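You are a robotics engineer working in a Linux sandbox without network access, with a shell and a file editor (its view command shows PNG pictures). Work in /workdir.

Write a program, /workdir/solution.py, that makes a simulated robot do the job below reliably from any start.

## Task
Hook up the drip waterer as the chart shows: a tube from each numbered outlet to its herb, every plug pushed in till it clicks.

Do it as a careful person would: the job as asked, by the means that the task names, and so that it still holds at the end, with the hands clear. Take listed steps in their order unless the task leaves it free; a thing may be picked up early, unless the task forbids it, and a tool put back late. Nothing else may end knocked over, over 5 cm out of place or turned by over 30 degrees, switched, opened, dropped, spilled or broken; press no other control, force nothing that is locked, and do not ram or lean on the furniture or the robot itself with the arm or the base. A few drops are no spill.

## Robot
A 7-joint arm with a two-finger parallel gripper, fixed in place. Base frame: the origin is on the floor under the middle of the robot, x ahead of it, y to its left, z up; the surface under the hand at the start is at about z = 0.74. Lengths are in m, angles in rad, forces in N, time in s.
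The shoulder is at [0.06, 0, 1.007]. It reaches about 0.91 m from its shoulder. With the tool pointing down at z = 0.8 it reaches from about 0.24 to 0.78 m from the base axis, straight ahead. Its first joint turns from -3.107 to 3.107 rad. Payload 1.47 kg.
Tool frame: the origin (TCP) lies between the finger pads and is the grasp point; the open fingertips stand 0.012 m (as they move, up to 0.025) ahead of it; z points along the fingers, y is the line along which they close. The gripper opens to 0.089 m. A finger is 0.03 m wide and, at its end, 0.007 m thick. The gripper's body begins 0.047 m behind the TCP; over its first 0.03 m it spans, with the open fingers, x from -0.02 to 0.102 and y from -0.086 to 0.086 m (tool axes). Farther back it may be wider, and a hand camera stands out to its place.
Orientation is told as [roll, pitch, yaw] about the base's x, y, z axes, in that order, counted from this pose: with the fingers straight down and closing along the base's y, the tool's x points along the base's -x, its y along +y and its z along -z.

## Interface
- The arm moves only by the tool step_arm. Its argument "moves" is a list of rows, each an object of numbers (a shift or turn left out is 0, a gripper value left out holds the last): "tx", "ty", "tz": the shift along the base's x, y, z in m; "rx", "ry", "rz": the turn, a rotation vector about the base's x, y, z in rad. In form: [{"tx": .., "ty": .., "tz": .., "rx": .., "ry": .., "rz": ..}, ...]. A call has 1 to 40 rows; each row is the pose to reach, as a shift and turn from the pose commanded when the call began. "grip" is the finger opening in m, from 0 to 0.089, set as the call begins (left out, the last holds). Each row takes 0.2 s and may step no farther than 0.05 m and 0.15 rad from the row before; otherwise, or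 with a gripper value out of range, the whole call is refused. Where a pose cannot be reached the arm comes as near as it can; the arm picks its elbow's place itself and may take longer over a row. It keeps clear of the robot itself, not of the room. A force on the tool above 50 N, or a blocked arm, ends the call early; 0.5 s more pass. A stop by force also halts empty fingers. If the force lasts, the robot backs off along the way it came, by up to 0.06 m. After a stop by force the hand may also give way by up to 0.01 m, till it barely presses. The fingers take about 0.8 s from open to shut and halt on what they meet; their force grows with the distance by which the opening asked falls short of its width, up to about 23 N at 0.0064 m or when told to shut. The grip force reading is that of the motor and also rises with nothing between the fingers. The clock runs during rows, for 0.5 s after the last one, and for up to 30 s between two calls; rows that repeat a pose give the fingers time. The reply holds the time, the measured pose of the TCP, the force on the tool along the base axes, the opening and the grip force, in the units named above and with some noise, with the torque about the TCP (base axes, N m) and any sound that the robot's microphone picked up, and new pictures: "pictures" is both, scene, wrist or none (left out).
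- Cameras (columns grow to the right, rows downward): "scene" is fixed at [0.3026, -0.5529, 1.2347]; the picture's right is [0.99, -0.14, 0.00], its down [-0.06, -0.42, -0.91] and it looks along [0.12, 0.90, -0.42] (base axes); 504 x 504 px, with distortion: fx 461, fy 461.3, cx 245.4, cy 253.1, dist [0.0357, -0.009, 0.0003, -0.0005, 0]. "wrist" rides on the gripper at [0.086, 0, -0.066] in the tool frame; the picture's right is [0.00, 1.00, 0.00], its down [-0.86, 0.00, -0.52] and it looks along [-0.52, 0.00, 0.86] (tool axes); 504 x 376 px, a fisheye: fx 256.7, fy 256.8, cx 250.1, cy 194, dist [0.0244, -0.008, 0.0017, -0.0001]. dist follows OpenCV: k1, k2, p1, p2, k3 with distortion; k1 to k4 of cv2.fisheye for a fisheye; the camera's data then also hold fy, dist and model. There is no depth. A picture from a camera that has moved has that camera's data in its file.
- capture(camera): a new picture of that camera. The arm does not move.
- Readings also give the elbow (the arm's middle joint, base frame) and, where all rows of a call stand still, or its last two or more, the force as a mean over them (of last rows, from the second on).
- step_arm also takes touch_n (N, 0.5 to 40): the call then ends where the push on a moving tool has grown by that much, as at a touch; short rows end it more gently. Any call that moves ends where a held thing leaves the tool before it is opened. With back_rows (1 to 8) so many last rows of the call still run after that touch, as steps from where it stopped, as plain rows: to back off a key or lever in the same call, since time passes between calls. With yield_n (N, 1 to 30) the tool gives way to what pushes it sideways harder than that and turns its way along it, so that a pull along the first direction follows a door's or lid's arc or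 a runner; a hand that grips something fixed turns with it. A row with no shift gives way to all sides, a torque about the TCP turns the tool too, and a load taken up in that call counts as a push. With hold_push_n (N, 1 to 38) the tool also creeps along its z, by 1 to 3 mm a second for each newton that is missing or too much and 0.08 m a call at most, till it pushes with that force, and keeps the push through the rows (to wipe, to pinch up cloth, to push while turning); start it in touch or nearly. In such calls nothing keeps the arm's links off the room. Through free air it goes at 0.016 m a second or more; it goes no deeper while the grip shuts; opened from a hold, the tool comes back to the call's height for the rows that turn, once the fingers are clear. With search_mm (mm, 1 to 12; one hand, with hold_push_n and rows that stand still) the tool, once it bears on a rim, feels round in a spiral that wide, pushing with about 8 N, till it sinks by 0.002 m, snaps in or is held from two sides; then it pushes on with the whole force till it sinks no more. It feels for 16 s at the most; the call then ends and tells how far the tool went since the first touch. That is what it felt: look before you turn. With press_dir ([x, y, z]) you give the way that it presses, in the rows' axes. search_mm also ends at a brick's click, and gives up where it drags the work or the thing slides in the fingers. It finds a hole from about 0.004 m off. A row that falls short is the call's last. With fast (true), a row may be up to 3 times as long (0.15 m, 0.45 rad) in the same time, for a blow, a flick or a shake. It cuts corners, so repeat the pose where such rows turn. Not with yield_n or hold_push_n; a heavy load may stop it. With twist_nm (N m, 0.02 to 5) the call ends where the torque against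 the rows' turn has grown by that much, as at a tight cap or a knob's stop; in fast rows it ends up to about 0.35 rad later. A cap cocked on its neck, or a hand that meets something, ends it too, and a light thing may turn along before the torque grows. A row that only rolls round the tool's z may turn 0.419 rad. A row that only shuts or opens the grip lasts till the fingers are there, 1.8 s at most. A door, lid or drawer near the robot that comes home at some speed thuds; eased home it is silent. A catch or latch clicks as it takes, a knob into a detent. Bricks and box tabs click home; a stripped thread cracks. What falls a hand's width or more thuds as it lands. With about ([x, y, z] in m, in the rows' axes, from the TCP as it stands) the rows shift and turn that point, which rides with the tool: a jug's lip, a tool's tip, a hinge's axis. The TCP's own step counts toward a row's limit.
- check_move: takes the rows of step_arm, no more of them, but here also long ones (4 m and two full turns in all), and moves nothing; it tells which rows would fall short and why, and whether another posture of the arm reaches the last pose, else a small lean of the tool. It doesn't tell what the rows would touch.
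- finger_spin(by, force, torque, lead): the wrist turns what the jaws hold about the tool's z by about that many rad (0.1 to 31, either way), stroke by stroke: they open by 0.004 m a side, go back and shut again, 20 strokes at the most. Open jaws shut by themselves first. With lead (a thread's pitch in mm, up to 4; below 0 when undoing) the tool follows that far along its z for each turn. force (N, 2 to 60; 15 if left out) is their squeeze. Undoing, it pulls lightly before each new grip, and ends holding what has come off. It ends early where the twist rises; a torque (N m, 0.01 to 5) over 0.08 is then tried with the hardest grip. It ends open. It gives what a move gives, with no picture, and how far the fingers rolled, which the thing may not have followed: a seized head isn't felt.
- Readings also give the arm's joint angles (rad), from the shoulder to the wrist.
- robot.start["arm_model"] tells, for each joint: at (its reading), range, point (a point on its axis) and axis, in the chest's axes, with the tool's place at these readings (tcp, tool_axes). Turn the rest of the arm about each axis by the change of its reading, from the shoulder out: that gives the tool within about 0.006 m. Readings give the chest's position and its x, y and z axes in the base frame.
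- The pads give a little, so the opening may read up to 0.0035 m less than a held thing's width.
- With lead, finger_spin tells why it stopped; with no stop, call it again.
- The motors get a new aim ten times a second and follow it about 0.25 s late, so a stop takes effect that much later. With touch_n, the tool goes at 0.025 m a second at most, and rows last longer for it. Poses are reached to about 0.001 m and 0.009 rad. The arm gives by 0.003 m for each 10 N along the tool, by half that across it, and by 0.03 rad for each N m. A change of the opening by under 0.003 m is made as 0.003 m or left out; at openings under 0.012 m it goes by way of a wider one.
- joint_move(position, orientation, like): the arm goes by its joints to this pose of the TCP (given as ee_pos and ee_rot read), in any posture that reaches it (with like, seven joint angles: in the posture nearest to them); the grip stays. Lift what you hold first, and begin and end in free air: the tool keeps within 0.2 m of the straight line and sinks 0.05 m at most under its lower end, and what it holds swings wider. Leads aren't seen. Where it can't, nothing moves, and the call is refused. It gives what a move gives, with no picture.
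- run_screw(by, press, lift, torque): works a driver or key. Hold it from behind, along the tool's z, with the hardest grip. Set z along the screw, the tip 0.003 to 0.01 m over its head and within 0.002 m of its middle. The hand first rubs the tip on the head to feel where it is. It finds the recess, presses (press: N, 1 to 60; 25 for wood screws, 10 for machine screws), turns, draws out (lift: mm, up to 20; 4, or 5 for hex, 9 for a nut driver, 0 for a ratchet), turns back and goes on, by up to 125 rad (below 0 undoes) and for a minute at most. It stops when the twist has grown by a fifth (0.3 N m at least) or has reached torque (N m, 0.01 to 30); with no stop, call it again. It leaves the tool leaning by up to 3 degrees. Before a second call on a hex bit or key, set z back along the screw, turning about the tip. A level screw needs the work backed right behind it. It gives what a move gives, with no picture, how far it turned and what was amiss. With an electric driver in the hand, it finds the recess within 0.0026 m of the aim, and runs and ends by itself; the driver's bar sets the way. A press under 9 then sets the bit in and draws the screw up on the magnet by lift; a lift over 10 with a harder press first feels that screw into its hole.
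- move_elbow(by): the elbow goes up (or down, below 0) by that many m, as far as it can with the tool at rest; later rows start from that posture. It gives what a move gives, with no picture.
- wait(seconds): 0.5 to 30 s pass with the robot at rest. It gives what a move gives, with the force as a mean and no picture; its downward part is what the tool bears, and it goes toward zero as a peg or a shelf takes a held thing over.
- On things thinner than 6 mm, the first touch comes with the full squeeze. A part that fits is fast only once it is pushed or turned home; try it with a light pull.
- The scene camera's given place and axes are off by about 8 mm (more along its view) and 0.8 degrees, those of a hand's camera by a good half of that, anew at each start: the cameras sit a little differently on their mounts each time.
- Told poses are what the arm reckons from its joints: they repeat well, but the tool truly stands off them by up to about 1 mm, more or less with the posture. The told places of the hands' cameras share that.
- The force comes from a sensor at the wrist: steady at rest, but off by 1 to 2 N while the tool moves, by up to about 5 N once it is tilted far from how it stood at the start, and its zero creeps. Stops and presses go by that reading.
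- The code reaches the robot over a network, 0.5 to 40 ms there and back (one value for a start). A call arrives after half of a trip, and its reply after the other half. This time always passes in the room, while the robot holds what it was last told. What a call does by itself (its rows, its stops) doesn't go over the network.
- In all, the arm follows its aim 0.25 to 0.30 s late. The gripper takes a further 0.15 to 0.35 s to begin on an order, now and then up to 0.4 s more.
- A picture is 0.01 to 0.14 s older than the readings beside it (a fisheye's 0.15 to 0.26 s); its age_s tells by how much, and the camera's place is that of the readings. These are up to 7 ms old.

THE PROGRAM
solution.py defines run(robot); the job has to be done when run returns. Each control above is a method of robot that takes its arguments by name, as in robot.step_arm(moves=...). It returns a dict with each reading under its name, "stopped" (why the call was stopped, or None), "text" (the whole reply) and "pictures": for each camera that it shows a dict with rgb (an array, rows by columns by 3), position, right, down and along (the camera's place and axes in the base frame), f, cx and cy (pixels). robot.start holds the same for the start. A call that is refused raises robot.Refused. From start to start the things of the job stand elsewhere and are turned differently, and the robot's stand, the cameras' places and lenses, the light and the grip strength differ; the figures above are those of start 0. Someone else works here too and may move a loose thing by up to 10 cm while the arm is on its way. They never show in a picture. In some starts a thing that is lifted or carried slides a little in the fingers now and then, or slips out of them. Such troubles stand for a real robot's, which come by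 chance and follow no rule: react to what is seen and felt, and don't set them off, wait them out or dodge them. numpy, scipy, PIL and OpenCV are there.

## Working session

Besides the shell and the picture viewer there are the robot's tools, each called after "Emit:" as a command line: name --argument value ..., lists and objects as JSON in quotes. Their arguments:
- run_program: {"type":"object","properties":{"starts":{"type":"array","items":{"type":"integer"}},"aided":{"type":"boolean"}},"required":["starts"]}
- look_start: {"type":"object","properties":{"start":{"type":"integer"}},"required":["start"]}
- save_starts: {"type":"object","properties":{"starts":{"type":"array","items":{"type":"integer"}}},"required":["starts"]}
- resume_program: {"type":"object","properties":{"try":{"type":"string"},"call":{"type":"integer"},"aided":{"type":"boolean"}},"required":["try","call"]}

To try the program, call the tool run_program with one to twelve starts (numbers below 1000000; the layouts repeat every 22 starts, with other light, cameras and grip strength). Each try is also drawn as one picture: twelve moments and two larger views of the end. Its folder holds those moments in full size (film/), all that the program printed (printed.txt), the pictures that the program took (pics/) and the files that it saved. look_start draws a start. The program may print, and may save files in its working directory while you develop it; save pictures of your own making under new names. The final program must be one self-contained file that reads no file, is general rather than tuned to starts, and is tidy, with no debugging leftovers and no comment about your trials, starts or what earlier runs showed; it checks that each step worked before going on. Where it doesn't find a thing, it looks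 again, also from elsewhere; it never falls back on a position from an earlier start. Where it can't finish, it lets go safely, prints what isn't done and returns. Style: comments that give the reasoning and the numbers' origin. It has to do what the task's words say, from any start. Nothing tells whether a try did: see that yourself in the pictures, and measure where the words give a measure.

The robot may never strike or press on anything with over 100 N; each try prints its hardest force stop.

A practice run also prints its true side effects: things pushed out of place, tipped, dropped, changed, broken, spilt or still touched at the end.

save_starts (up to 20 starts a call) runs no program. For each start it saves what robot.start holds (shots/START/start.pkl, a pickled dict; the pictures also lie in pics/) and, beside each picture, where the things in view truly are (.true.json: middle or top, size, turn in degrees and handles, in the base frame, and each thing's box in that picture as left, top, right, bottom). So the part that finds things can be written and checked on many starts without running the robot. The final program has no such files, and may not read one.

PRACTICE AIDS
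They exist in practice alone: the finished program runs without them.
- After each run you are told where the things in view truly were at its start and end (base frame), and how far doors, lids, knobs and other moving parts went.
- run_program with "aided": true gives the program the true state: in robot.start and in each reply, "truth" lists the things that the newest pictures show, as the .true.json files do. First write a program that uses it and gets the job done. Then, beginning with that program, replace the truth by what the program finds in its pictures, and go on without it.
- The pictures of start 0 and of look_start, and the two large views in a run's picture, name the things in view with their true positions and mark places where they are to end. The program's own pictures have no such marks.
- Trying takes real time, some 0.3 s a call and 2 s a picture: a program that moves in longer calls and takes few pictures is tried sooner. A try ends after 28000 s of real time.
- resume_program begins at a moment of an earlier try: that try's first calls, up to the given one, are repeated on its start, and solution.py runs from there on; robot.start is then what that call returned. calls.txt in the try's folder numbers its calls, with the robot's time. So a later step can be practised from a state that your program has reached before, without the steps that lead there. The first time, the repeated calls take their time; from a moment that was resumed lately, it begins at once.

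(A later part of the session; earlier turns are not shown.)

```bash
cd /workdir && cat src/i_*.py
```

```text
# ---------------------------------------------------------------- the job

CARRY_Z = TABLE + 0.105     # of a carried plug: over the tubes that arch down from the sockets, and the rims
ROOM = PLUG_GAP / 2 + FINGER
RESTING = 0.0138            # a stem that rests on a cube lies this far above the hole: half the cube and STEM_R


class Job:
    def __init__(self, robot):
        self.arm = Arm(robot)
        self.bench = Bench(self.arm)

    # -------- choosing

    def hindrance(self, plug, socket):
        """0 for a plug that can be taken as it lies, 1 if it has to be moved first."""
        bench = self.bench
        if (plug.hidden or plug.troubles or not lies_well(plug) or bench.edge_distance(plug.centre)[0] < 0.015
                or plan_plug_grasp(plug, socket, bench.boxes)[1] is None):
            return 1.0
        room = Clutter(bench.plugs, plug, 0.06).room(plug.centre, plug.heading)
        return float(np.clip((ROOM + 0.004 - room) / 0.01, 0, 1))

    def next_link(self):
        """Long links go first: they have the least slack for finding a way past the loops of others."""
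        bench, left = self.bench, left_of(self.bench.row.heading)
        spans = {outlet: (herb.mouth - outlet.mouth) @ left for outlet, herb in bench.partner.items()
                 if outlet.box is bench.boxes[0] and not (outlet.plugged or herb.plugged)}
        if not spans:
            raise Setback('the tubes do not lead where they should')
        long = [outlet for outlet in spans if abs(spans[outlet]) > 0.22]
        if not long:
            return max(spans, key=lambda outlet: norm(bench.partner[outlet].mouth - SHOULDER))
        # One side is finished before the other, beginning with the outlet nearest to it.
        side = np.sign(sum(np.sign(spans[outlet]) for outlet in long)) or np.sign(spans[long[0]])
        begun = [np.sign((p.mate.centre - p.centre) @ left) for p in bench.plugs if p.socket in bench.sockets[:5]]
        if begun and any(spans[outlet] * begun[0] > 0 for outlet in long):
            side = begun[0]
        return max((outlet for outlet in long if spans[outlet] * side > 0), key=lambda outlet: outlet.offset * side)

    def choose(self):
        """The next plug and its socket. A tube that has been begun is finished first."""
        bench = self.bench
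        for plug in bench.plugs:
            if plug.mate.socket and not plug.socket and not bench.partner[plug.mate.socket].plugged:
                return plug, bench.partner[plug.mate.socket]
        outlet = self.next_link()
        herb, options = bench.partner[outlet], []
        for plug in bench.plugs:
            # The plugs keep their sides, so that the tube hangs in an open U.
            if not (plug.socket or plug.mate.socket) and (plug.centre - plug.mate.centre) @ (herb.mouth - outlet.mouth) > 0:
                # The tube nearest the boxes goes first, so that its loop needn't be laid across the others.
                out = -bench.row.to_local(plug.tube)[:, 0].mean()
                options.append((8 * out + 0.6 * self.hindrance(plug, herb) + 0.3 * min(plug.troubles, 5), plug))
        if not options:
            raise Setback('the tubes do not lead where they should')
        return min(options, key=lambda option: option[0])[1], herb

    def misplaced(self):
        """A plug that sits in a socket without having clicked, or at the wrong end of a tube."""
        for plug in self.bench.plugs:
            if plug.socket and (not plug.socket.clicked or plug.socket.box is self.bench.boxes[0]
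                                and plug.mate.socket not in (None, self.bench.partner[plug.socket])):
                return plug
        return None

    # -------- taking hold and letting go

    def look_down_at(self, point, pose, pictures=2):
        """Close pictures of a point: one from the side for its height, the last from straight above."""
        aside = 0.08 * ahead(self.bench.row.heading) * (1 if norm((point - SHOULDER)[:2]) < 0.36 else -1)
        camera = at_height(point, max(TABLE + 0.235, point[2] + 0.2))
        return [self.bench.look(camera + shift, pose.heading, max(pose.lean, 10 * DEG)) for shift in (aside, 0)[-pictures:]]

    def look_closely(self, plug, pose):
        """Places a plug exactly, and returns the picture from above it."""
        views = self.look_down_at(plug.centre, pose)
        seen, share = fit_plug(views, plug, [other for other in self.bench.plugs if other is not plug and not other.hidden])
        say('close', round(share, 2), ((seen.centre - plug.centre) * 1000).round(1), 'z %.1f turn %.0f pitch %.0f' % ((seen.centre[2] - TABLE) * 1000, wrap(seen.heading - plug.heading) / DEG, seen.pitch / DEG))  #dbg
        if share < 0.55 or norm((seen.centre - plug.centre)[:2]) > 0.012 or abs(wrap(seen.heading - plug.heading)) > 0.4:
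            raise Setback('a plug is no longer where it was')
        plug.centre, plug.heading, plug.pitch = seen.centre, seen.heading, seen.pitch
        return views[-1]

    def pinch(self, pose, gap, widths, touch):
        """Comes down round something, if `touch` as far as the table, and grips it. True if it is as wide as given."""
        arm, up = self.arm, attitude(pose.heading, 0.0, pose.roll) @ [0, 0, -1]
        over = pose.shifted(up * 0.03)
        if not (arm.move(over.at_height(max(arm.pos[2], over.pos[2])).within_reach(0.19, 0.65), rest=4, grip=gap)
                and arm.move(over, pose.shifted(up * 0.012), pace=0.025, rest=1)):
            return False
        goal = pose.shifted(-up * 0.005 * touch)
        arm.move(goal, pace=0.0015, touch_n=3)
        if (arm.pos - pose.pos) @ up > 0.002:       # the force reading alone may have jumped
            arm.move(goal, pace=0.001, touch_n=3)
        say('touch', ((arm.pos - pose.pos) * 1000).round(1), bool(arm.reply['stopped']))  #dbg
        if (arm.pos - pose.pos) @ up > 0.002 or norm(arm.pos - pose.pos) > 0.007:
            return False
        if touch:
            arm.shift(up * 0.0008)
        arm.shift([0, 0, 0], grip=0.0)
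        say('grip', arm.opening)  #dbg
        return widths[0] < arm.opening < widths[1]

    def let_go(self):
        """Opens just enough to clear what was held, and rises."""
        arm = self.arm
        if arm.opening < PLUG_GAP - 0.003:
            arm.shift([0, 0, 0], grip=PLUG_GAP + 0.001 if arm.opening > 0.009 else TUBE_GAP)
        pose = arm.pose
        if pose.pos[2] < FREE_Z - 0.005:
            clear = pose.shifted(attitude(pose.heading, 0.0, pose.roll) @ [0, 0, -0.03])
            arm.move(clear, clear.at_height(max(FREE_Z, clear.pos[2])).within_reach(), pace=0.03)

    def take(self, plug, socket):
        """Grips a plug for its socket and returns how it sits in the hand."""
        boxes = self.bench.boxes
        view = self.look_closely(plug, plan_plug_grasp(plug, socket, boxes)[1])
        plug.troubles += 1
        if lies_reversed(view, plug) or not lies_well(plug) or free_width(view, plug) < ROOM - 0.001:
            say('unfit', lies_reversed(view, plug), lies_well(plug), free_width(view, plug))  #dbg
            raise Setback('a plug could not be gripped where it lay')
        # Heights from pictures are good to about 0.004, so a plug within that is taken to lie flat on the table.
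        flat = plug.centre[2] < TABLE + PLUG_R + 0.004
        if flat:
            plug.centre[2], plug.pitch = TABLE + PLUG_R, plug.pitch * (abs(plug.pitch) > 9 * DEG)
        pose = plan_plug_grasp(plug, socket, boxes)[1]
        say('free', free_width(view, plug), pose and 'lean %.0f roll %.0f stretch %.2f' % (pose.lean / DEG, pose.roll / DEG, pose.stretch()))  #dbg
        plug.handled = plug.mate.handled = True
        if pose is None or not self.pinch(pose, PLUG_GAP, (0.013, 0.0162), flat):
            raise Setback('a plug could not be gripped where it lay')
        plug.troubles = 0
        if flat:    # the fingers have just touched the table, which tells its true height
            plug.centre[2] += self.arm.pos[2] - pose.pos[2]
        return Hold(self.arm.pose, plug)

    def spot_cost(self, plug, centres, headings, own):
        """How poor a place on the table is for taking a plug up again."""
        bench = self.bench
        centres = np.c_[centres[:, :2], np.full(len(centres), TABLE + PLUG_R)]
        out = centres - SHOULDER
        reach = norm(out[:, :2])
        shortfalls = [(0.036 - Clutter(bench.plugs, plug, own).room(centres, headings)) * 50,
                      (0.085 - np.min([box.distance(centres, from_above=True) for box in bench.boxes], axis=0)) * 25,
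                      (0.05 - bench.edge_distance(centres)) * 40, (0.29 - reach) * 20, (reach - 0.72) * 15,
                      (np.abs(wrap(bearing(out) - headings)) - 2.2) * 2]
        if plug.mate.socket:
            shortfalls.append((norm(centres - plug.mate.rear) - 0.52) * 50)
        return np.maximum(shortfalls, 0).sum(0)

    def clear_spot(self, plug):
        """Cost, shift and turn to a better place. A tube gives way to the side, but springs back lengthwise."""
        shifts = Frame([0, 0, 0], plug.heading).grid(*[np.arange(-0.16, 0.161, 0.01)] * 2, 0.0).reshape(-1, 3)
        turns = np.arctan(shifts @ left_of(plug.heading) / 0.18)
        costs = (self.spot_cost(plug, plug.centre + shifts, plug.heading + turns, 0.3) + 3 * norm(shifts)
                 + 3 * np.abs(shifts @ ahead(plug.heading)) + plug.troubles * (norm(shifts) < 0.025))
        best = costs.argmin()
        return costs[best], shifts[best], turns[best]

    def set_down(self, pose, over):
        """Takes what is held over to a pose on the table, `over` metres above it, and lowers it there."""
        arm = self.arm
        arm.move(arm.pose.at_height(max(arm.pos[2], pose.pos[2] + over)), pace=0.01, touch_n=8)
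        arm.move(pose.at_height(arm.pos[2]), pace=0.02, touch_n=8)
        # The fingertips stay 0.003 off the table, which is as well as its height is known.
        floor = max(pose.pos[2] + 0.001, TABLE + 0.003 - lowest_tip(arm.axes))
        arm.move(arm.pose.at_height(floor + 0.008), pace=0.01, touch_n=5)
        arm.move(arm.pose.at_height(floor), pace=0.002, touch_n=3)

    def rearrange(self, plug):
        """Moves a plug that can't be taken as it lies, by its top or by its tube, to where it can."""
        boxes, options = self.bench.boxes, []
        clutter = Clutter(self.bench.plugs, plug, 0.36)
        # Fingertips that stop 0.0015 below its axis pass over the tubes beside it, but not over one on top.
        others = [norm(other.centre - plug.centre) for other in self.bench.plugs if other is not plug]
        covered = clutter.room(plug.centre, plug.heading) < 0.004 and plug.centre[2] < TABLE + PLUG_R + 0.003
        if not (covered or plug.hidden) and min(others) > 0.03 and abs(plug.pitch) < 20 * DEG:
            cost, pose = plan_pinch(plug.centre, plug.heading, boxes, (0,), (0,), plug.centre[2] - 0.0018)
            options.append((cost + self.clear_spot(plug)[0] + 0.8 * (plug.troubles > 1), pose, None, None))
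        shifts = Frame([0, 0, 0], 0.0).grid(*[np.arange(-0.18, 0.181, 0.015)] * 2, 0.0).reshape(-1, 3)
        tube, last = plug.tube, -9
        for k in range(3, 40):
            onward = bearing(tube[k + 2] - tube[k - 2])
            if (k < last + 5 or len(options) > 4 or tube[k, 2] > TABLE + 0.022 or self.bench.edge_distance(tube[k])[0] < 0.02
                    or clutter.room(tube[k], onward, (-0.01, 0, 0.01)) < TUBE_GAP / 2 + FINGER + 0.002):
                continue
            cost, pose = plan_pinch(at_height(tube[k], TABLE + TUBE_R), onward, boxes, (0, 20, 40), (0,), TABLE + 0.0008)
            if np.isfinite(cost):
                last = k
                chains = dragged(np.r_[tube[k:0:-2], [plug.rear, plug.centre]], shifts)
                costs = (self.spot_cost(plug, chains[:, -1], bearing(chains[:, -1] - chains[:, -2]), 0.36) + 3 * norm(shifts)
                         + 9 * (shifts @ ahead(onward) < -0.2 * norm(shifts)) + 9 * (norm(shifts) < 0.03)
                         + np.array([9 * (strain(pose.shifted(shift)) > 0.9) for shift in shifts])
                         + 9 * (self.bench.edge_distance(tube[k] + shifts) < 0.02)
                         + 9 * (np.min([box.distance(tube[k] + shifts, True) for box in boxes], axis=0) < 0.07))
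                options.append((cost + costs.min() + 0.4 + 0.015 * k, pose, k, shifts[costs.argmin()]))
        options = sorted((option for option in options if np.isfinite(option[0])), key=lambda option: option[0])
        say('rearrange', covered, plug.troubles, [(round(float(o[0]), 2), o[2]) for o in options])  #dbg
        plug.troubles += 1
        if not options:
            raise Setback('a plug lies where the hand can reach neither it nor its tube')
        _, pose, k, shift = options[max(plug.troubles - 3, 0) % len(options)]
        if k is None:
            self.move_by_top(plug, pose)
        else:
            self.move_by_tube(plug, tube[k], pose, shift)

    def move_by_top(self, plug, pose):
        self.look_closely(plug, pose)
        heading = plug.heading + np.pi * (np.cos(pose.heading - plug.heading) < 0)
        if plug.centre[2] < TABLE + PLUG_R + 0.002:
            plug.centre[2] = TABLE + PLUG_R
        pose = pinch_pose(plug.centre, heading, 0.0, 0.0, plug.centre[2] - 0.0018)
        plug.handled = plug.mate.handled = True
        if not self.pinch(pose, PLUG_GAP, (0.011, 0.0175), False):
            raise Setback('a plug could not be picked out')
        _, shift, turn = self.clear_spot(plug)
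        say('by top', self.bench.row.axes @ shift, round(turn / DEG))  #dbg
        self.set_down(Pose(pose.pos + shift + UP * (TABLE + PLUG_R - plug.centre[2]), heading + turn), 0.025)
        plug.centre, plug.heading, plug.troubles = at_height(plug.centre + shift, TABLE + PLUG_R), plug.heading + turn, 0

    def move_by_tube(self, plug, point, pose, shift):
        view = self.look_down_at(point, pose, 1)[0]
        aside = np.arange(-0.009, 0.0091, 0.0005)
        profile = view.sample(view.rubber, Frame(point, pose.heading).grid([-0.005, 0, 0.005], aside, point[2])).mean(0)
        profile = ndimage.uniform_filter1d(profile, 11)
        best = np.argmax(profile - 10 * np.abs(aside))
        say('by tube', self.bench.row.to_local(point).round(3), self.bench.row.axes @ shift, profile[best], aside[best])  #dbg
        pose = pose.shifted(left_of(pose.heading) * aside[best])
        plug.handled = plug.mate.handled = True
        if profile[best] < 0.4 or not self.pinch(pose, TUBE_GAP, (0.0025, 0.008), True):
            raise Setback('a tube could not be gripped')
        self.set_down(pose.shifted(shift), 0.02)

    # -------- carrying and plugging in

    def carry(self, plug, hold, socket):
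        """Lifts the plug and takes it along the row, turning it, so that it comes straight at the socket."""
        arm, bench, row = self.arm, self.bench, self.bench.row
        roll = insertion_roll(hold, socket, bench.boxes)[1]
        start, goal = (at_height(p, CARRY_Z) for p in (plug.shoulder - 0.015 * plug.axis, socket.mouth - 0.06 * ahead(socket.heading)))
        (u, v, _), (goal_u, goal_v, _) = row.to_local([start, goal])
        lane = np.clip(u, goal_u - 0.09, goal_u - 0.05)
        first = hold.pose_for(start, plug.heading, arm.pose.roll)
        last = hold.pose_for(goal, socket.heading, roll)
        yaw = arm.yaw_between(first, last, arm.wrist_turn)
        poses = [arm.pose.shifted(UP * 0.02), first.within_reach()]
        for share in (1 / 3, 2 / 3, 1):
            point = row.to_base([u + (lane - u) * min(2 * share, 1), v + (goal_v - v) * share, CARRY_Z])
            room = min(box.distance(at_height(point, SOCKET_Z)) for box in bench.boxes)
            point -= ahead(row.heading) * max(0.09 - room, 0)
            poses.append(hold.pose_for(point, plug.heading + yaw * share, roll * share).within_reach())
        if not arm.move(*poses, last.within_reach(), pace=0.04, rest=2, touch_n=8, pictures='wrist') or arm.opening < 0.011:
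            raise Setback('a tube caught on the way' if arm.opening > 0.011 else 'a plug slipped out of the fingers')

    def lay_down(self, plug, hold):
        """Lays a plug that is still in the hand at the nearest clear place."""
        arm = self.arm
        plug.centre = at_height(arm.pos + arm.axes @ hold.shoulder - ahead(arm.pose.heading) * BODY / 2, TABLE + PLUG_R)
        plug.heading, plug.pitch = arm.pose.heading, 0.0
        if arm.opening > 0.011:
            _, shift, turn = self.clear_spot(plug)
            plug.centre, plug.heading = plug.centre + shift, plug.heading + turn
            self.set_down(hold.pose_for(plug.shoulder, plug.heading).within_reach(), CARRY_Z - TABLE)

    def before(self, hold, socket, back, up):
        """The pose that holds the plug's shoulder `back` before the socket's mouth and `up` above it."""
        roll = insertion_roll(hold, socket, self.bench.boxes)[1]
        return hold.pose_for(socket.mouth - back * ahead(socket.heading) + up * UP, socket.heading, roll)

    def offset(self, hold, socket):
        """The shoulder from the socket's mouth: into it, to the left and up."""
        return socket.box.frame.axes @ (self.arm.pos + self.arm.axes @ hold.shoulder - socket.mouth)

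    def line_up(self, hold, socket):
        """Goes by pictures of the plug in the hand and of the cubes to bring the stem just before and above its cube."""
        arm, box, view = self.arm, socket.box, self.bench.view()
        if hold.match(view) < 0.1:
            say('no plug in hand?')  #dbg
        # From afar the cubes stand against the shaded box and show weakly; close up they must show clearly.
        frame, contrast = settle_frame([view], box.frame, box.offsets, 0.009, 0.0)
        say('cube', round(contrast, 2), (box.frame.to_local(frame.origin)[:2] * 1000).round(1))  #dbg
        if contrast < 0.08:
            raise Setback('a box is no longer where it was')
        box.frame = frame
        if not arm.move(self.before(hold, socket, 0.02, 0.023), pace=0.02, rest=2, touch_n=6, pictures='wrist'):
            raise Setback('something is in the way of a socket')
        frame, contrast = settle_frame([self.bench.view()], box.frame, [socket.offset], 0.005, 0.0)
        say('cube', round(contrast, 2), (box.frame.to_local(frame.origin)[:2] * 1000).round(1))  #dbg
        hold2 = Hold.__new__(Hold); hold2.shoulder, hold2.lean = hold.shoulder, hold.lean; hold2.match(self.bench.view())  #dbg
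        if contrast < 0.2:
            raise Setback('a box is no longer where it was')
        box.frame = frame

    def feel_height(self, hold, socket):
        """Lowers the stem onto the cube. The hole forgives only 0.002 up or down, less than the camera can tell."""
        arm = self.arm
        if not arm.move(self.before(hold, socket, 0.007, 0.023), pace=0.004, rest=2, touch_n=4):
            return False
        tare = arm.force
        for _ in range(8):
            rows = int((self.offset(hold, socket)[2] - RESTING + 0.008) / 0.0005)
            if rows < 2 or not arm.shift(-UP * 0.0005 * rows, rows, touch_n=1)['stopped']:
                break
            height = self.offset(hold, socket)[2]
            # In motion the reading wanders by as much as this light touch, so it is checked at rest.
            arm.shift(-UP * 0.0005, rest=2)
            say('felt', round((height - RESTING) * 1000, 1), (arm.force - tare).round(1))  #dbg
            if (arm.force - tare)[2] > 0.7:
                hold.lower(height - RESTING, arm.axes)
                return True
        return False

    def twist(self, hold, socket, advance, rows=1):
        """Two twists to and fro about the plug's axis, while the hand is told to go on by `advance`."""
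        swings = [0, 0.5, 1, 0.5, 0, -0.5, -1, -0.5] * 2 + [0] * 3
        self.arm.step([np.r_[advance * min((i + 1) / rows, 1), ahead(socket.heading) * TWIST * swing]
                       for i, swing in enumerate(swings)], about=(self.arm.axes @ hold.shoulder).tolist())

    def twist_with(self, hold, socket, push, tare):
        """Twists under a push along the socket (a pull if below 0), giving way to what presses sideways."""
        way, force = ahead(socket.heading), self.arm.force - tare
        # Arm and pads give about 0.0005 per newton along the plug, a quarter of that across it.
        self.twist(hold, socket, way * np.clip((push + force @ way) * 0.0005, -0.005, 0.005)
                   + (force - (force @ way) * way) * 0.00012)
        say('twist', (self.offset(hold, socket) * 1000).round(1), (socket.box.frame.axes @ (self.arm.force - tare)).round(1), self.arm.reply.get('heard'))  #dbg

    def push_home(self, hold, socket):
        """Pushes the plug in with a to-and-fro twist; True at the click, else it is drawn out again.

        The fit's friction is more than it takes to slide a herb box, about 12 N. A twist uses that friction
        up sideways, so that the plug creeps home under a lighter push.
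        """
        arm, way = self.arm, ahead(socket.heading)
        if not arm.move(*(self.before(hold, socket, back, up) for back, up in ((0.008, 0.017), (0.016, 0.017), (0.016, 0.0))),
                        pace=0.005, rest=2):
            return False
        tare = arm.force
        self.twist(hold, socket, way * 0.0105, 10)
        say('enter', (self.offset(hold, socket) * 1000).round(1), (socket.box.frame.axes @ (arm.force - tare)).round(1))  #dbg
        depths = [self.offset(hold, socket)[0]]
        # A stem that has missed the hole stays at least 0.009 short; a shoulder past the mouth is pushing the box.
        while len(depths) < 20 and depths[-1] < 0.004 and arm.opening > 0.011 and (len(depths) < 2 or depths[-1] > -0.009):
            self.twist_with(hold, socket, min(8.5 + 0.4 * len(depths), 14), tare)
            depths.append(self.offset(hold, socket)[0])
            if any(word in str(arm.reply.get('heard')) for word in ('snap', 'click')):
                arm.shift(way * ((arm.force - tare) @ way) * 0.0004, rest=1)
                return True
        self.draw_out(hold, socket, tare)
        return False

    def draw_out(self, hold, socket, tare):
        """Twists the plug out of the socket and backs off; False if it stays in."""
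        arm, way = self.arm, ahead(socket.heading)
        for _ in range(14):
            if not arm.move(arm.pose.shifted(-way * 0.004), pace=0.001, rest=2, touch_n=6 - min((arm.force - tare) @ way, 0)) \
                    or (arm.force - tare) @ way > 3:
                self.twist_with(hold, socket, -9, tare)
            if self.offset(hold, socket)[0] < -0.018:
                return (arm.force - tare) @ way < 4
        return False

    def plug_in(self, hold, socket):
        arm = self.arm
        for _ in range(3):
            self.line_up(hold, socket)
            if self.feel_height(hold, socket) and self.push_home(hold, socket):
                return
            if not arm.move(self.before(hold, socket, 0.03, max(self.offset(hold, socket)[2], 0) + 0.004),
                            self.before(hold, socket, 0.06, CARRY_Z - SOCKET_Z), pace=0.01, rest=2, touch_n=8, pictures='wrist'):
                break
        raise Setback(f'a plug did not click into {socket.name}')

    def connect(self, plug, socket):
        hold = self.take(plug, socket)
        try:
            self.carry(plug, hold, socket)
            self.plug_in(hold, socket)
        except Setback:
            # A plug that is stuck half way is left in its socket; the next look finds it there.
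            if norm(self.offset(hold, socket)) > 0.018:
                self.lay_down(plug, hold)
            raise
        socket.plugged = socket.clicked = True
        plug.socket, plug.centre, plug.heading = socket, socket.seated_plug().centre, socket.heading

    def unplug(self, plug):
        socket, boxes = plug.socket, self.bench.boxes
        pose = plan_plug_grasp(plug, socket, boxes)[1]
        if pose is not None:
            self.look_closely(plug, pose)
            plug.centre[2], plug.heading, plug.pitch = SOCKET_Z, socket.heading, 0.0
            pose = plan_plug_grasp(plug, socket, boxes)[1]
        if pose is None or not self.pinch(pose, PLUG_GAP, (0.013, 0.0162), False):
            raise Setback(f'the plug in {socket.name} could not be gripped')
        hold = Hold(self.arm.pose, plug)
        self.arm.shift([0, 0, 0], rest=2)
        if not self.draw_out(hold, socket, self.arm.force):
            raise Setback(f'the plug in {socket.name} could not be drawn out')
        socket.plugged, plug.socket, plug.handled, plug.mate.handled = False, None, True, True
        self.arm.move(self.before(hold, socket, 0.06, 0.02), pace=0.01, touch_n=8)
        self.lay_down(plug, hold)

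    def advance(self):
        """Does the one thing that the bench, as just seen, calls for."""
        plug = self.misplaced()
        if plug:
            say('== unplug', plug.socket.name)  #dbg
            return self.unplug(plug)
        plug, socket = self.choose()
        say('== next', socket.name, self.bench.row.to_local(plug.centre).round(3), round(wrap(plug.heading - self.bench.row.heading) / DEG), round(self.hindrance(plug, socket), 2))  #dbg
        return self.connect(plug, socket) if self.hindrance(plug, socket) < 1 else self.rearrange(plug)

    def work(self):
        """Looks, acts and looks again until a look shows all five tubes in place. Returns what stopped it, if any."""
        bench, setbacks = self.bench, []
        for _ in range(60):
            try:
                if bench.partner:
                    bench.take_stock()
                else:
                    bench.study()
                if not bench.open_links():
                    return None
                self.advance()
            except (Setback, self.arm.robot.Refused) as setback:
                say('SETBACK', setback)  #dbg
                setbacks.append(setback)
            self.let_go()
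            if len(setbacks) == 20:
                return setbacks[-1]
            if len(setbacks) == 5 or _ > 21: return 'dev cap'  #dbg
        return 'the tubes could not be sorted out'


def run(robot):
    job = Job(robot)
    try:
        trouble = job.work()
    except Exception as error:      # whatever it was, the hand must not be left holding or touching anything
        say(__import__('traceback').format_exc())  #dbg
        trouble = repr(error)
        job.let_go()
    if trouble:
        print(f'Stopped: {trouble}.')
        for outlet in job.bench.open_links():
            print(f'Not done: the tube from {outlet.name} to its herb.')
    else:
        print('All five tubes are plugged in as the chart shows.')
```

```bash
cd /workdir && cat src/c_*.py src/d_*.py
```

```text
# ---------------------------------------------------------------- plugs

class Plug:
    """Centre of the orange body and the way its stem points."""

    def __init__(self, centre, heading, pitch=0.0):
        self.centre, self.heading, self.pitch = np.array(centre, float), heading, pitch
        self.socket = None      # the socket it sits in
        self.mate = None        # the plug at the other end of its tube
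        self.tube = None        # points of that tube, from this end on
        self.regret = {}        # by how much the tubes fit worse if another plug is taken as the mate
        self.troubles = 0       # failed tries at taking it where it lies now
        self.hidden = False     # not seen itself, only reckoned from where its tube runs
        self.handled = False    # the hand has moved it or its tube since it was seen
        self.way_known = False  # an earlier look already told its stem from its collar

    @property
    def axis(self):
        return ahead(self.heading) * np.cos(self.pitch) + UP * np.sin(self.pitch)

    @property
    def shoulder(self):
        return self.centre + self.axis * BODY / 2

    @property
    def rear(self):
        return self.centre - self.axis * (BODY / 2 + COLLAR)

    def reversed(self):
        return Plug(self.centre, wrap(self.heading + np.pi), -self.pitch)


def rod_cover(rays, eye, plug, first, last, radius, blur):
    """How much of each pixel a rod along the plug's axis covers; it runs from `first` to `last` on that axis."""
    axis, to_eye = plug.axis, eye - plug.centre
    cos = rays @ axis
    sin = np.sqrt(np.maximum(1 - cos * cos, 1e-3))
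    beside = np.cross(axis, rays) @ to_eye / sin
    along = (to_eye @ axis - cos * (rays @ to_eye)) / (sin * sin)
    end_face = np.sqrt(np.maximum(radius ** 2 - beside ** 2, 1e-8)) * np.abs(cos) / sin
    inside = ((last - first) / 2 + end_face - np.abs(along - (first + last) / 2)) * sin
    return (1 + np.tanh((radius - np.abs(beside)) / blur)) * (1 + np.tanh(inside / blur)) / 4


def patch_around(view, point, radius):
    """Rows and columns of the clear pixels within `radius` of a point, as seen from the camera."""
    size = radius * view.focal[0] / norm(point - view.pos)
    column, row = view.project(point)
    span = np.arange(-int(size) - 1, int(size) + 2)
    rows, columns = (a.ravel() for a in np.meshgrid(span + int(row), span + int(column)))
    near = ((np.hypot(columns - column, rows - row) < size) & (rows >= 0) & (columns >= 0)
            & (rows < view.seen.shape[0]) & (columns < view.seen.shape[1]))
    rows, columns = rows[near], columns[near]
    clear = view.seen[rows, columns] > 0.5
    return rows[clear], columns[clear], clear.sum() / (np.pi * size * size)


def fit_plug(views, guess, others=()):
    """Fits the plug's outline to the pictures; also returns how much of that outline is orange."""
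    patches = []
    for view in views:
        rows, columns, share = patch_around(view, guess.centre, 0.028)
        if share > 0.7 and norm(guess.centre - view.pos) < 0.62:
            rays = view.ray(np.c_[columns, rows])
            blur = 1.1 * norm(guess.centre - view.pos) / view.focal[0]
            free = np.ones(len(rays))
            for other in others:
                if norm(other.centre - guess.centre) < 0.05:
                    free *= 1 - rod_cover(rays, view.pos, other, -BODY / 2 - blur, BODY / 2 + blur, PLUG_R + blur, blur)
            orange = view.orange[rows, columns]
            full = max(np.percentile(orange, 92), 0.5)
            patches.append((view.pos, rays, blur, free, np.minimum(orange / full, 1), view.dark[rows, columns]))
    if not patches:
        return guess, 0.0

    def plug_at(x):
        return Plug(guess.centre + x[:3], wrap(guess.heading + x[3]), guess.pitch + x[4])

    def outlines(x):
        plug = plug_at(x)
        for eye, rays, blur, free, orange, dark in patches:
            body = rod_cover(rays, eye, plug, -half, half, PLUG_R + 0.0004, blur)
            near = 1 if (eye - guess.centre) @ guess.axis > 0 else -1
            ends = [rod_cover(rays, eye, plug, *sorted([s * half, s * (half + COLLAR)]), STEM_R, blur) for s in (near, -near)]
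            yield body * (1 - ends[0]), np.maximum(ends[0], ends[1]) * (1 - body), free, orange, dark

    def misfit(x):
        parts = [np.r_[(body - orange) * free, 0.7 * ends * (1 - dark) * free]
                 for body, ends, free, orange, dark in outlines(x)]
        # Where the pictures don't say otherwise, a plug keeps its height and lies level.
        return np.concatenate(parts + [[x[2] * 60, (guess.pitch + x[4]) * 6]])

    half = BODY / 2 + 0.0008    # the orange bleeds into its surroundings by about a pixel
    scale = np.array([0.003] * 3 + [0.15] * 2)
    x = (least_squares(lambda y: misfit((y - 1) * scale), np.ones(5), diff_step=0.01, max_nfev=12, ftol=2e-3).x - 1) * scale
    shares = [(body * orange * free).sum() / max((body * free).sum(), 1) for body, _, free, orange, _ in outlines(x)]
    return plug_at(x), float(np.median(shares))


def find_plugs(survey, barred=lambda point: False, known=(), most=10):
    """Loose plugs on and near the table: orange bars with a dark piece at each end."""
    views, span = survey.views, np.arange(-17, 18) * survey.STEP
    i, j = np.meshgrid(span, span, indexing='ij')
    turns, body_kernels, end_kernels = np.arange(12) * np.pi / 12, [], []
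    for turn in turns:
        along, beside = np.abs(i * np.cos(turn) + j * np.sin(turn)), np.abs(j * np.cos(turn) - i * np.sin(turn))
        body = (along < 0.012) & (beside < 0.006)
        flank = (along < 0.012) & (beside > 0.010) & (beside < 0.016)
        ends = (along > 0.015) & (along < 0.023) & (beside < 0.003)
        body_kernels.append((body / body.sum() - 0.5 * flank / flank.sum() - 0.5 * ends / ends.sum()).ravel())
        end_kernels.append(0.3 * (ends / ends.sum()).ravel())
    candidates = []
    for lift in (0, -0.022, 0.022, 0.047, 0.075, 0.105):
        z = TABLE + PLUG_R + lift
        (orange, count), (dark, _) = survey.level('orange', z), survey.level('dark', z)
        orange = np.minimum(orange, 1)
        spots = np.argwhere(((cv2.blur(orange, (7, 7)) > 0.4) & (count > 1.2))[17:-17, 17:-17])
        windows = [np.lib.stride_tricks.sliding_window_view(m, i.shape)[tuple(spots.T)].reshape(len(spots), i.size)
                   for m in (orange, dark)]
        scores = windows[0] @ np.array(body_kernels).T + windows[1] @ np.array(end_kernels).T
        best = np.zeros(orange.shape)
        best[tuple(spots.T)] = scores.max(1)
        for k in np.nonzero((scores.max(1) > 0.35) & (best == ndimage.maximum_filter(best, 7))[tuple(spots.T)])[0]:
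            guess = Plug(survey.point(spots[k] + 17, z), survey.frame.heading + turns[scores[k].argmax()])
            candidates.append((scores[k].max() + 0.1 * (lift == 0), guess))
    plugs = []
    for _, guess in sorted(candidates, key=lambda c: -c[0])[:80]:
        taken = list(known) + plugs
        if len(plugs) < most and not barred(guess.centre) and unexplained_orange(views, guess, taken) > 0.35:
            plug, share = fit_plug(views, guess, taken)
            if share > 0.55 and not barred(plug.centre) and all(norm(plug.centre - p.centre) > 0.011 for p in taken):
                plugs.append(plug)
    return plugs


def unexplained_orange(views, guess, plugs):
    """Orange along a guessed plug that the plugs already found don't account for."""
    points = guess.centre + np.linspace(-0.01, 0.01, 5)[:, None] * guess.axis
    shares = []
    for view in views:
        if view.sample(view.seen, points).min() > 0.5:
            rays = (points - view.pos) / norm(points - view.pos)[:, None]
            orange = np.minimum(view.sample(view.orange, points), 1)
            for plug in plugs:
                orange = orange * (1 - rod_cover(rays, view.pos, plug, -0.015, 0.015, 0.0095, 0.001))
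            shares.append(orange.mean())
    return np.median(shares) if shares else 0.0


def fingertip_corners(view, side):
    half = view.opening / 2
    return view.project_tool([[x, side * y, 0.012] for x in (-0.015, 0.015) for y in (half, half + 0.007)])


def fingertip_extents(views):
    """How far the open fingers reach in the picture: up, inward and between. They alone are dark in every view."""
    bright = cv2.resize(np.percentile([v.light for v in views], 85, axis=0), None, fx=4, fy=4,
                        interpolation=cv2.INTER_CUBIC)
    extents = []
    for side in (-1, 1):
        corners = fingertip_corners(views[0], side)
        (left, top), (right, bottom) = ((corners.min(0) - 25) * 4).astype(int), ((corners.max(0) + 12) * 4).astype(int)
        window = bright[top:bottom, left:right]
        labels, _ = ndimage.label(window < (np.percentile(window, 5) + np.percentile(window, 70)) / 2)
        rows, columns = np.nonzero(labels == 1 + np.argmax(np.bincount(labels.ravel())[1:]))
        pixels = (np.c_[columns + left, rows + top] + 0.5) / 4 - 0.5
        ways = np.array([[0.0, -1.0], [-side, 0.0], [-side * 0.94, -0.34]])
        extents.append((side, ways, (pixels @ ways.T).max(0)))
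    return extents


def calibrate(views, plugs, mount):
    """The camera's true place on the hand: the one at which all views agree about where the plugs are."""
    lone = [p for p in plugs if all(q is p or norm(q.centre - p.centre) > 0.035 for q in plugs)]
    centres = np.array([p.centre for p in lone])
    sightings = []
    for view in views:
        for k, centre in enumerate(centres):
            rows, columns, share = patch_around(view, centre, 0.026)
            way = centre - view.pos
            if share > 0.9 and -way[2] > 0.62 * norm(way):
                orange = view.orange[rows, columns]
                weight = np.clip(orange / max(np.percentile(orange, 92), 0.5) - 0.25, 0, 0.5)
                if weight.sum() > 0.05 * len(rows):
                    sightings.append((view, k, np.c_[columns, rows].T @ weight / weight.sum()))
    extents = fingertip_extents(views)

    def misfit(x):
        points = x[6:].reshape(-1, 3)
        for view in views:
            view.remount(x[:6])
        errors = [(view.project(points[k]) - pixel) / 0.4 for view, k, pixel in sightings]
        errors += [((fingertip_corners(views[0], side) @ ways.T).max(0) - extent) / 0.5
                   for side, ways, extent in extents]
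        # The mount is told to about 0.5 degrees and 5 mm; most plugs lie flat on the table.
        return np.concatenate(errors + [x[:3] / (0.5 * DEG), x[3:6] / 0.005, (points[:, 2] - TABLE - PLUG_R) / 0.0005])

    x = least_squares(misfit, np.r_[mount, centres.ravel()], loss='soft_l1', x_scale=0.001, max_nfev=30).x
    for view in views:
        view.remount(x[:6])
    return x[:6]


# ---------------------------------------------------------------- the waterer and the herb boxes

class Socket:
    def __init__(self, box, offset, name):
        self.box, self.offset, self.name = box, offset, name
        self.plugged = False    # a plug is seen in it
        self.clicked = False    # and was heard to click home

    @property
    def mouth(self):
        return self.box.frame.to_base([0, self.offset, SOCKET_Z])

    @property
    def heading(self):
        return self.box.frame.heading

    def seated_plug(self):
        plug = Plug(self.mouth - ahead(self.heading) * BODY / 2, self.heading)
        plug.socket = self
        return plug


class Box:
    """A row of sockets on a body. The frame lies in the middle of the mouths and faces into them."""

    def __init__(self, name, count, spacing, width, depth, front, height):
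        self.name, self.width, self.depth, self.top = name, width, depth, TABLE + height
        self.front_depth, self.front_top = front[0], TABLE + front[1]       # the low part before the tank or plants
        # From left to right, which is how the waterer's outlets are numbered.
        self.sockets = [Socket(self, ((count - 1) / 2 - k) * spacing, f'outlet {k + 1}') for k in range(count)]
        self.offsets = np.array([socket.offset for socket in self.sockets])
        self.frame = None

    def blocks(self):
        """Lowest and highest corner of the blocks that make up the box, in its own frame."""
        half, floor = self.width / 2, SOCKET_Z - CUBE / 2
        return ([([CUBE, -half, TABLE], [self.depth, half, self.front_top]),
                 ([self.front_depth, -half, TABLE], [self.depth, half, self.top])]
                + [([-0.045 * s.plugged, s.offset - CUBE / 2, floor], [CUBE, s.offset + CUBE / 2, floor + CUBE])
                   for s in self.sockets])

    def distance(self, points, from_above=False):
        """To the box and the plugs in it; `from_above` counts the room under an overhang as taken."""
        local, gaps = self.frame.to_local(points), []
        for low, high in self.blocks():
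            low = at_height(low, TABLE - 1) if from_above else low
            gaps.append(norm(np.maximum(np.maximum(low - local, local - high), 0)))
        return np.min(gaps, axis=0)


def make_boxes():
    return [Box('waterer', 5, 0.04, 0.21, 0.184, (0.05, 0.090), 0.140),
            Box('long herb box', 3, 0.11, 0.34, 0.154, (0.07, 0.102), 0.165),
            Box('short herb box', 2, 0.12, 0.245, 0.154, (0.07, 0.102), 0.165)]


def cube_contrast(views, frame, offsets, shifts):
    """Brightness step across the outline of the black socket cubes, for each shift (u, v, turn) of the frame."""
    along = np.array([-0.006, -0.003, 0.0, 0.003, 0.006])
    total, count = np.zeros(len(shifts)), 0
    cos, sin = np.cos(shifts[:, 2:]), np.sin(shifts[:, 2:])
    for view in views:
        eye = frame.to_local(view.pos)
        gap = max(0.0007, 1.3 * (eye[2] - SOCKET_Z) / view.focal[0])
        pairs = []
        for v, normal in itertools.product(offsets, np.array([[-1.0, 0, 0], [0, 1, 0], [0, -1, 0]])):
            edge = np.array([CUBE / 2, v, SOCKET_Z]) + normal * CUBE / 2
            if norm((eye - edge)[:2]) < 1.1 * (eye[2] - SOCKET_Z):
                # A face that is turned toward the camera ends at its lower edge.
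                edge = edge + UP * CUBE / 2 * (-1 if (eye - edge) @ normal > 0 else 1)
                points = edge + along[:, None] * np.cross(normal, UP)
                pairs += list(np.stack([points - normal * gap, points + normal * gap], 1))
        if pairs:
            u, v, z = np.reshape(pairs, (-1, 3)).T
            points = frame.to_base(np.stack([u * cos - v * sin + shifts[:, :1], u * sin + v * cos + shifts[:, 1:2],
                                             z + 0 * cos], -1))
            light, seen = np.moveaxis(view.sample(np.dstack([view.tone, view.seen]), points), -1, 0)
            clear = seen.reshape(len(shifts), -1, 2).mean((0, 2)) > 0.9
            total += (light[:, 1::2] - light[:, ::2]) @ clear
            count += clear.sum()
    return total / max(count, 1)


def settle_frame(views, frame, offsets, reach, turn):
    """Shifts and turns a box's frame until its cubes' outline fits; returns it with the contrast found."""
    for _ in range(3):
        steps = np.linspace(-1, 1, 9)
        shifts = np.array(list(itertools.product(steps * reach, steps * reach, steps * turn if turn else [0.0])))
        contrast = cube_contrast(views, frame, offsets, shifts)
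        best = np.argmax(contrast - 1e-3 * norm(shifts / [reach, reach, turn or 1]))
        frame = Frame(frame.to_base([*shifts[best, :2], 0]), frame.heading + shifts[best, 2])
        reach, turn = reach / 3, turn / 3
    return frame, contrast[best]


def find_boxes(views, frame, boxes):
    """Places each box by its row of black cubes, within 40 degrees of `frame`; False if one isn't to be seen."""
    step, turns = 0.002, np.arange(-40, 41, 2) * DEG
    us, vs = np.arange(-200, 201) * step, np.arange(-380, 381) * step
    points = frame.grid(us, vs, SOCKET_Z + CUBE / 2)
    # At the height of the cubes' tops, only what stands that high is dark in every view.
    seen = np.array([view.sample(view.seen, points) > 0.9 for view in views])
    light = np.array([view.sample(cv2.GaussianBlur(view.tone, (0, 0), 0.5), points) for view in views])
    light = np.where(seen.any(0), np.minimum((light * seen).max(0), 0.8), 0.4).astype(np.float32)
    cubes = []
    for turn in turns:
        turned = cv2.warpAffine(light, cv2.getRotationMatrix2D((380, 200), turn / DEG, 1), light.shape[::-1],
                                flags=cv2.INTER_LINEAR | cv2.WARP_INVERSE_MAP, borderValue=0.4)
        inside, flank, front = (cv2.blur(turned, size) for size in ((7, 7), (3, 5), (7, 3)))
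        around = np.min([np.roll(flank, (-1, 8), (0, 1)), np.roll(flank, (-1, -8), (0, 1)), np.roll(front, 8, 0)], axis=0)
        cubes.append(ndimage.maximum_filter(np.clip(around - inside - np.maximum(inside - 0.3, 0), -0.1, 0.4), 2))
    cubes, found = np.array(cubes), []
    for box in boxes:
        row = np.array([np.roll(cubes, -int(round(offset / step)), 2) for offset in box.offsets])
        score = row.mean(0) + row.min(0)
        best = np.argwhere(score > max(0.12, 0.3 * score.max()))
        tried = []
        for k, i, j in best[np.argsort(-score[tuple(best.T)])]:
            guess = Frame(Frame(frame.origin, frame.heading + turns[k]).to_base([us[i] - CUBE / 2, vs[j], 0]),
                          frame.heading + turns[k])
            centres = guess.to_base([[CUBE / 2, v, SOCKET_Z] for v in box.offsets])
            if (all(other.distance(centres).min() > 0.012 for other in found)
                    and all(norm(guess.origin - f.origin) > 0.015 for f, _ in tried)):
                settled, contrast = settle_frame(views, guess, box.offsets, 0.006, 4 * DEG)
                tried.append((settled, contrast + score[k, i, j]))
            if len(tried) == 3:
                break
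        settled, quality = max(tried, key=lambda t: t[1], default=(None, 0))
        box.quality = [round(float(t[1]), 2) for t in tried]  #dbg
        if quality < 0.4:
            return False
        box.frame = settled
        found.append(box)
    return True
```

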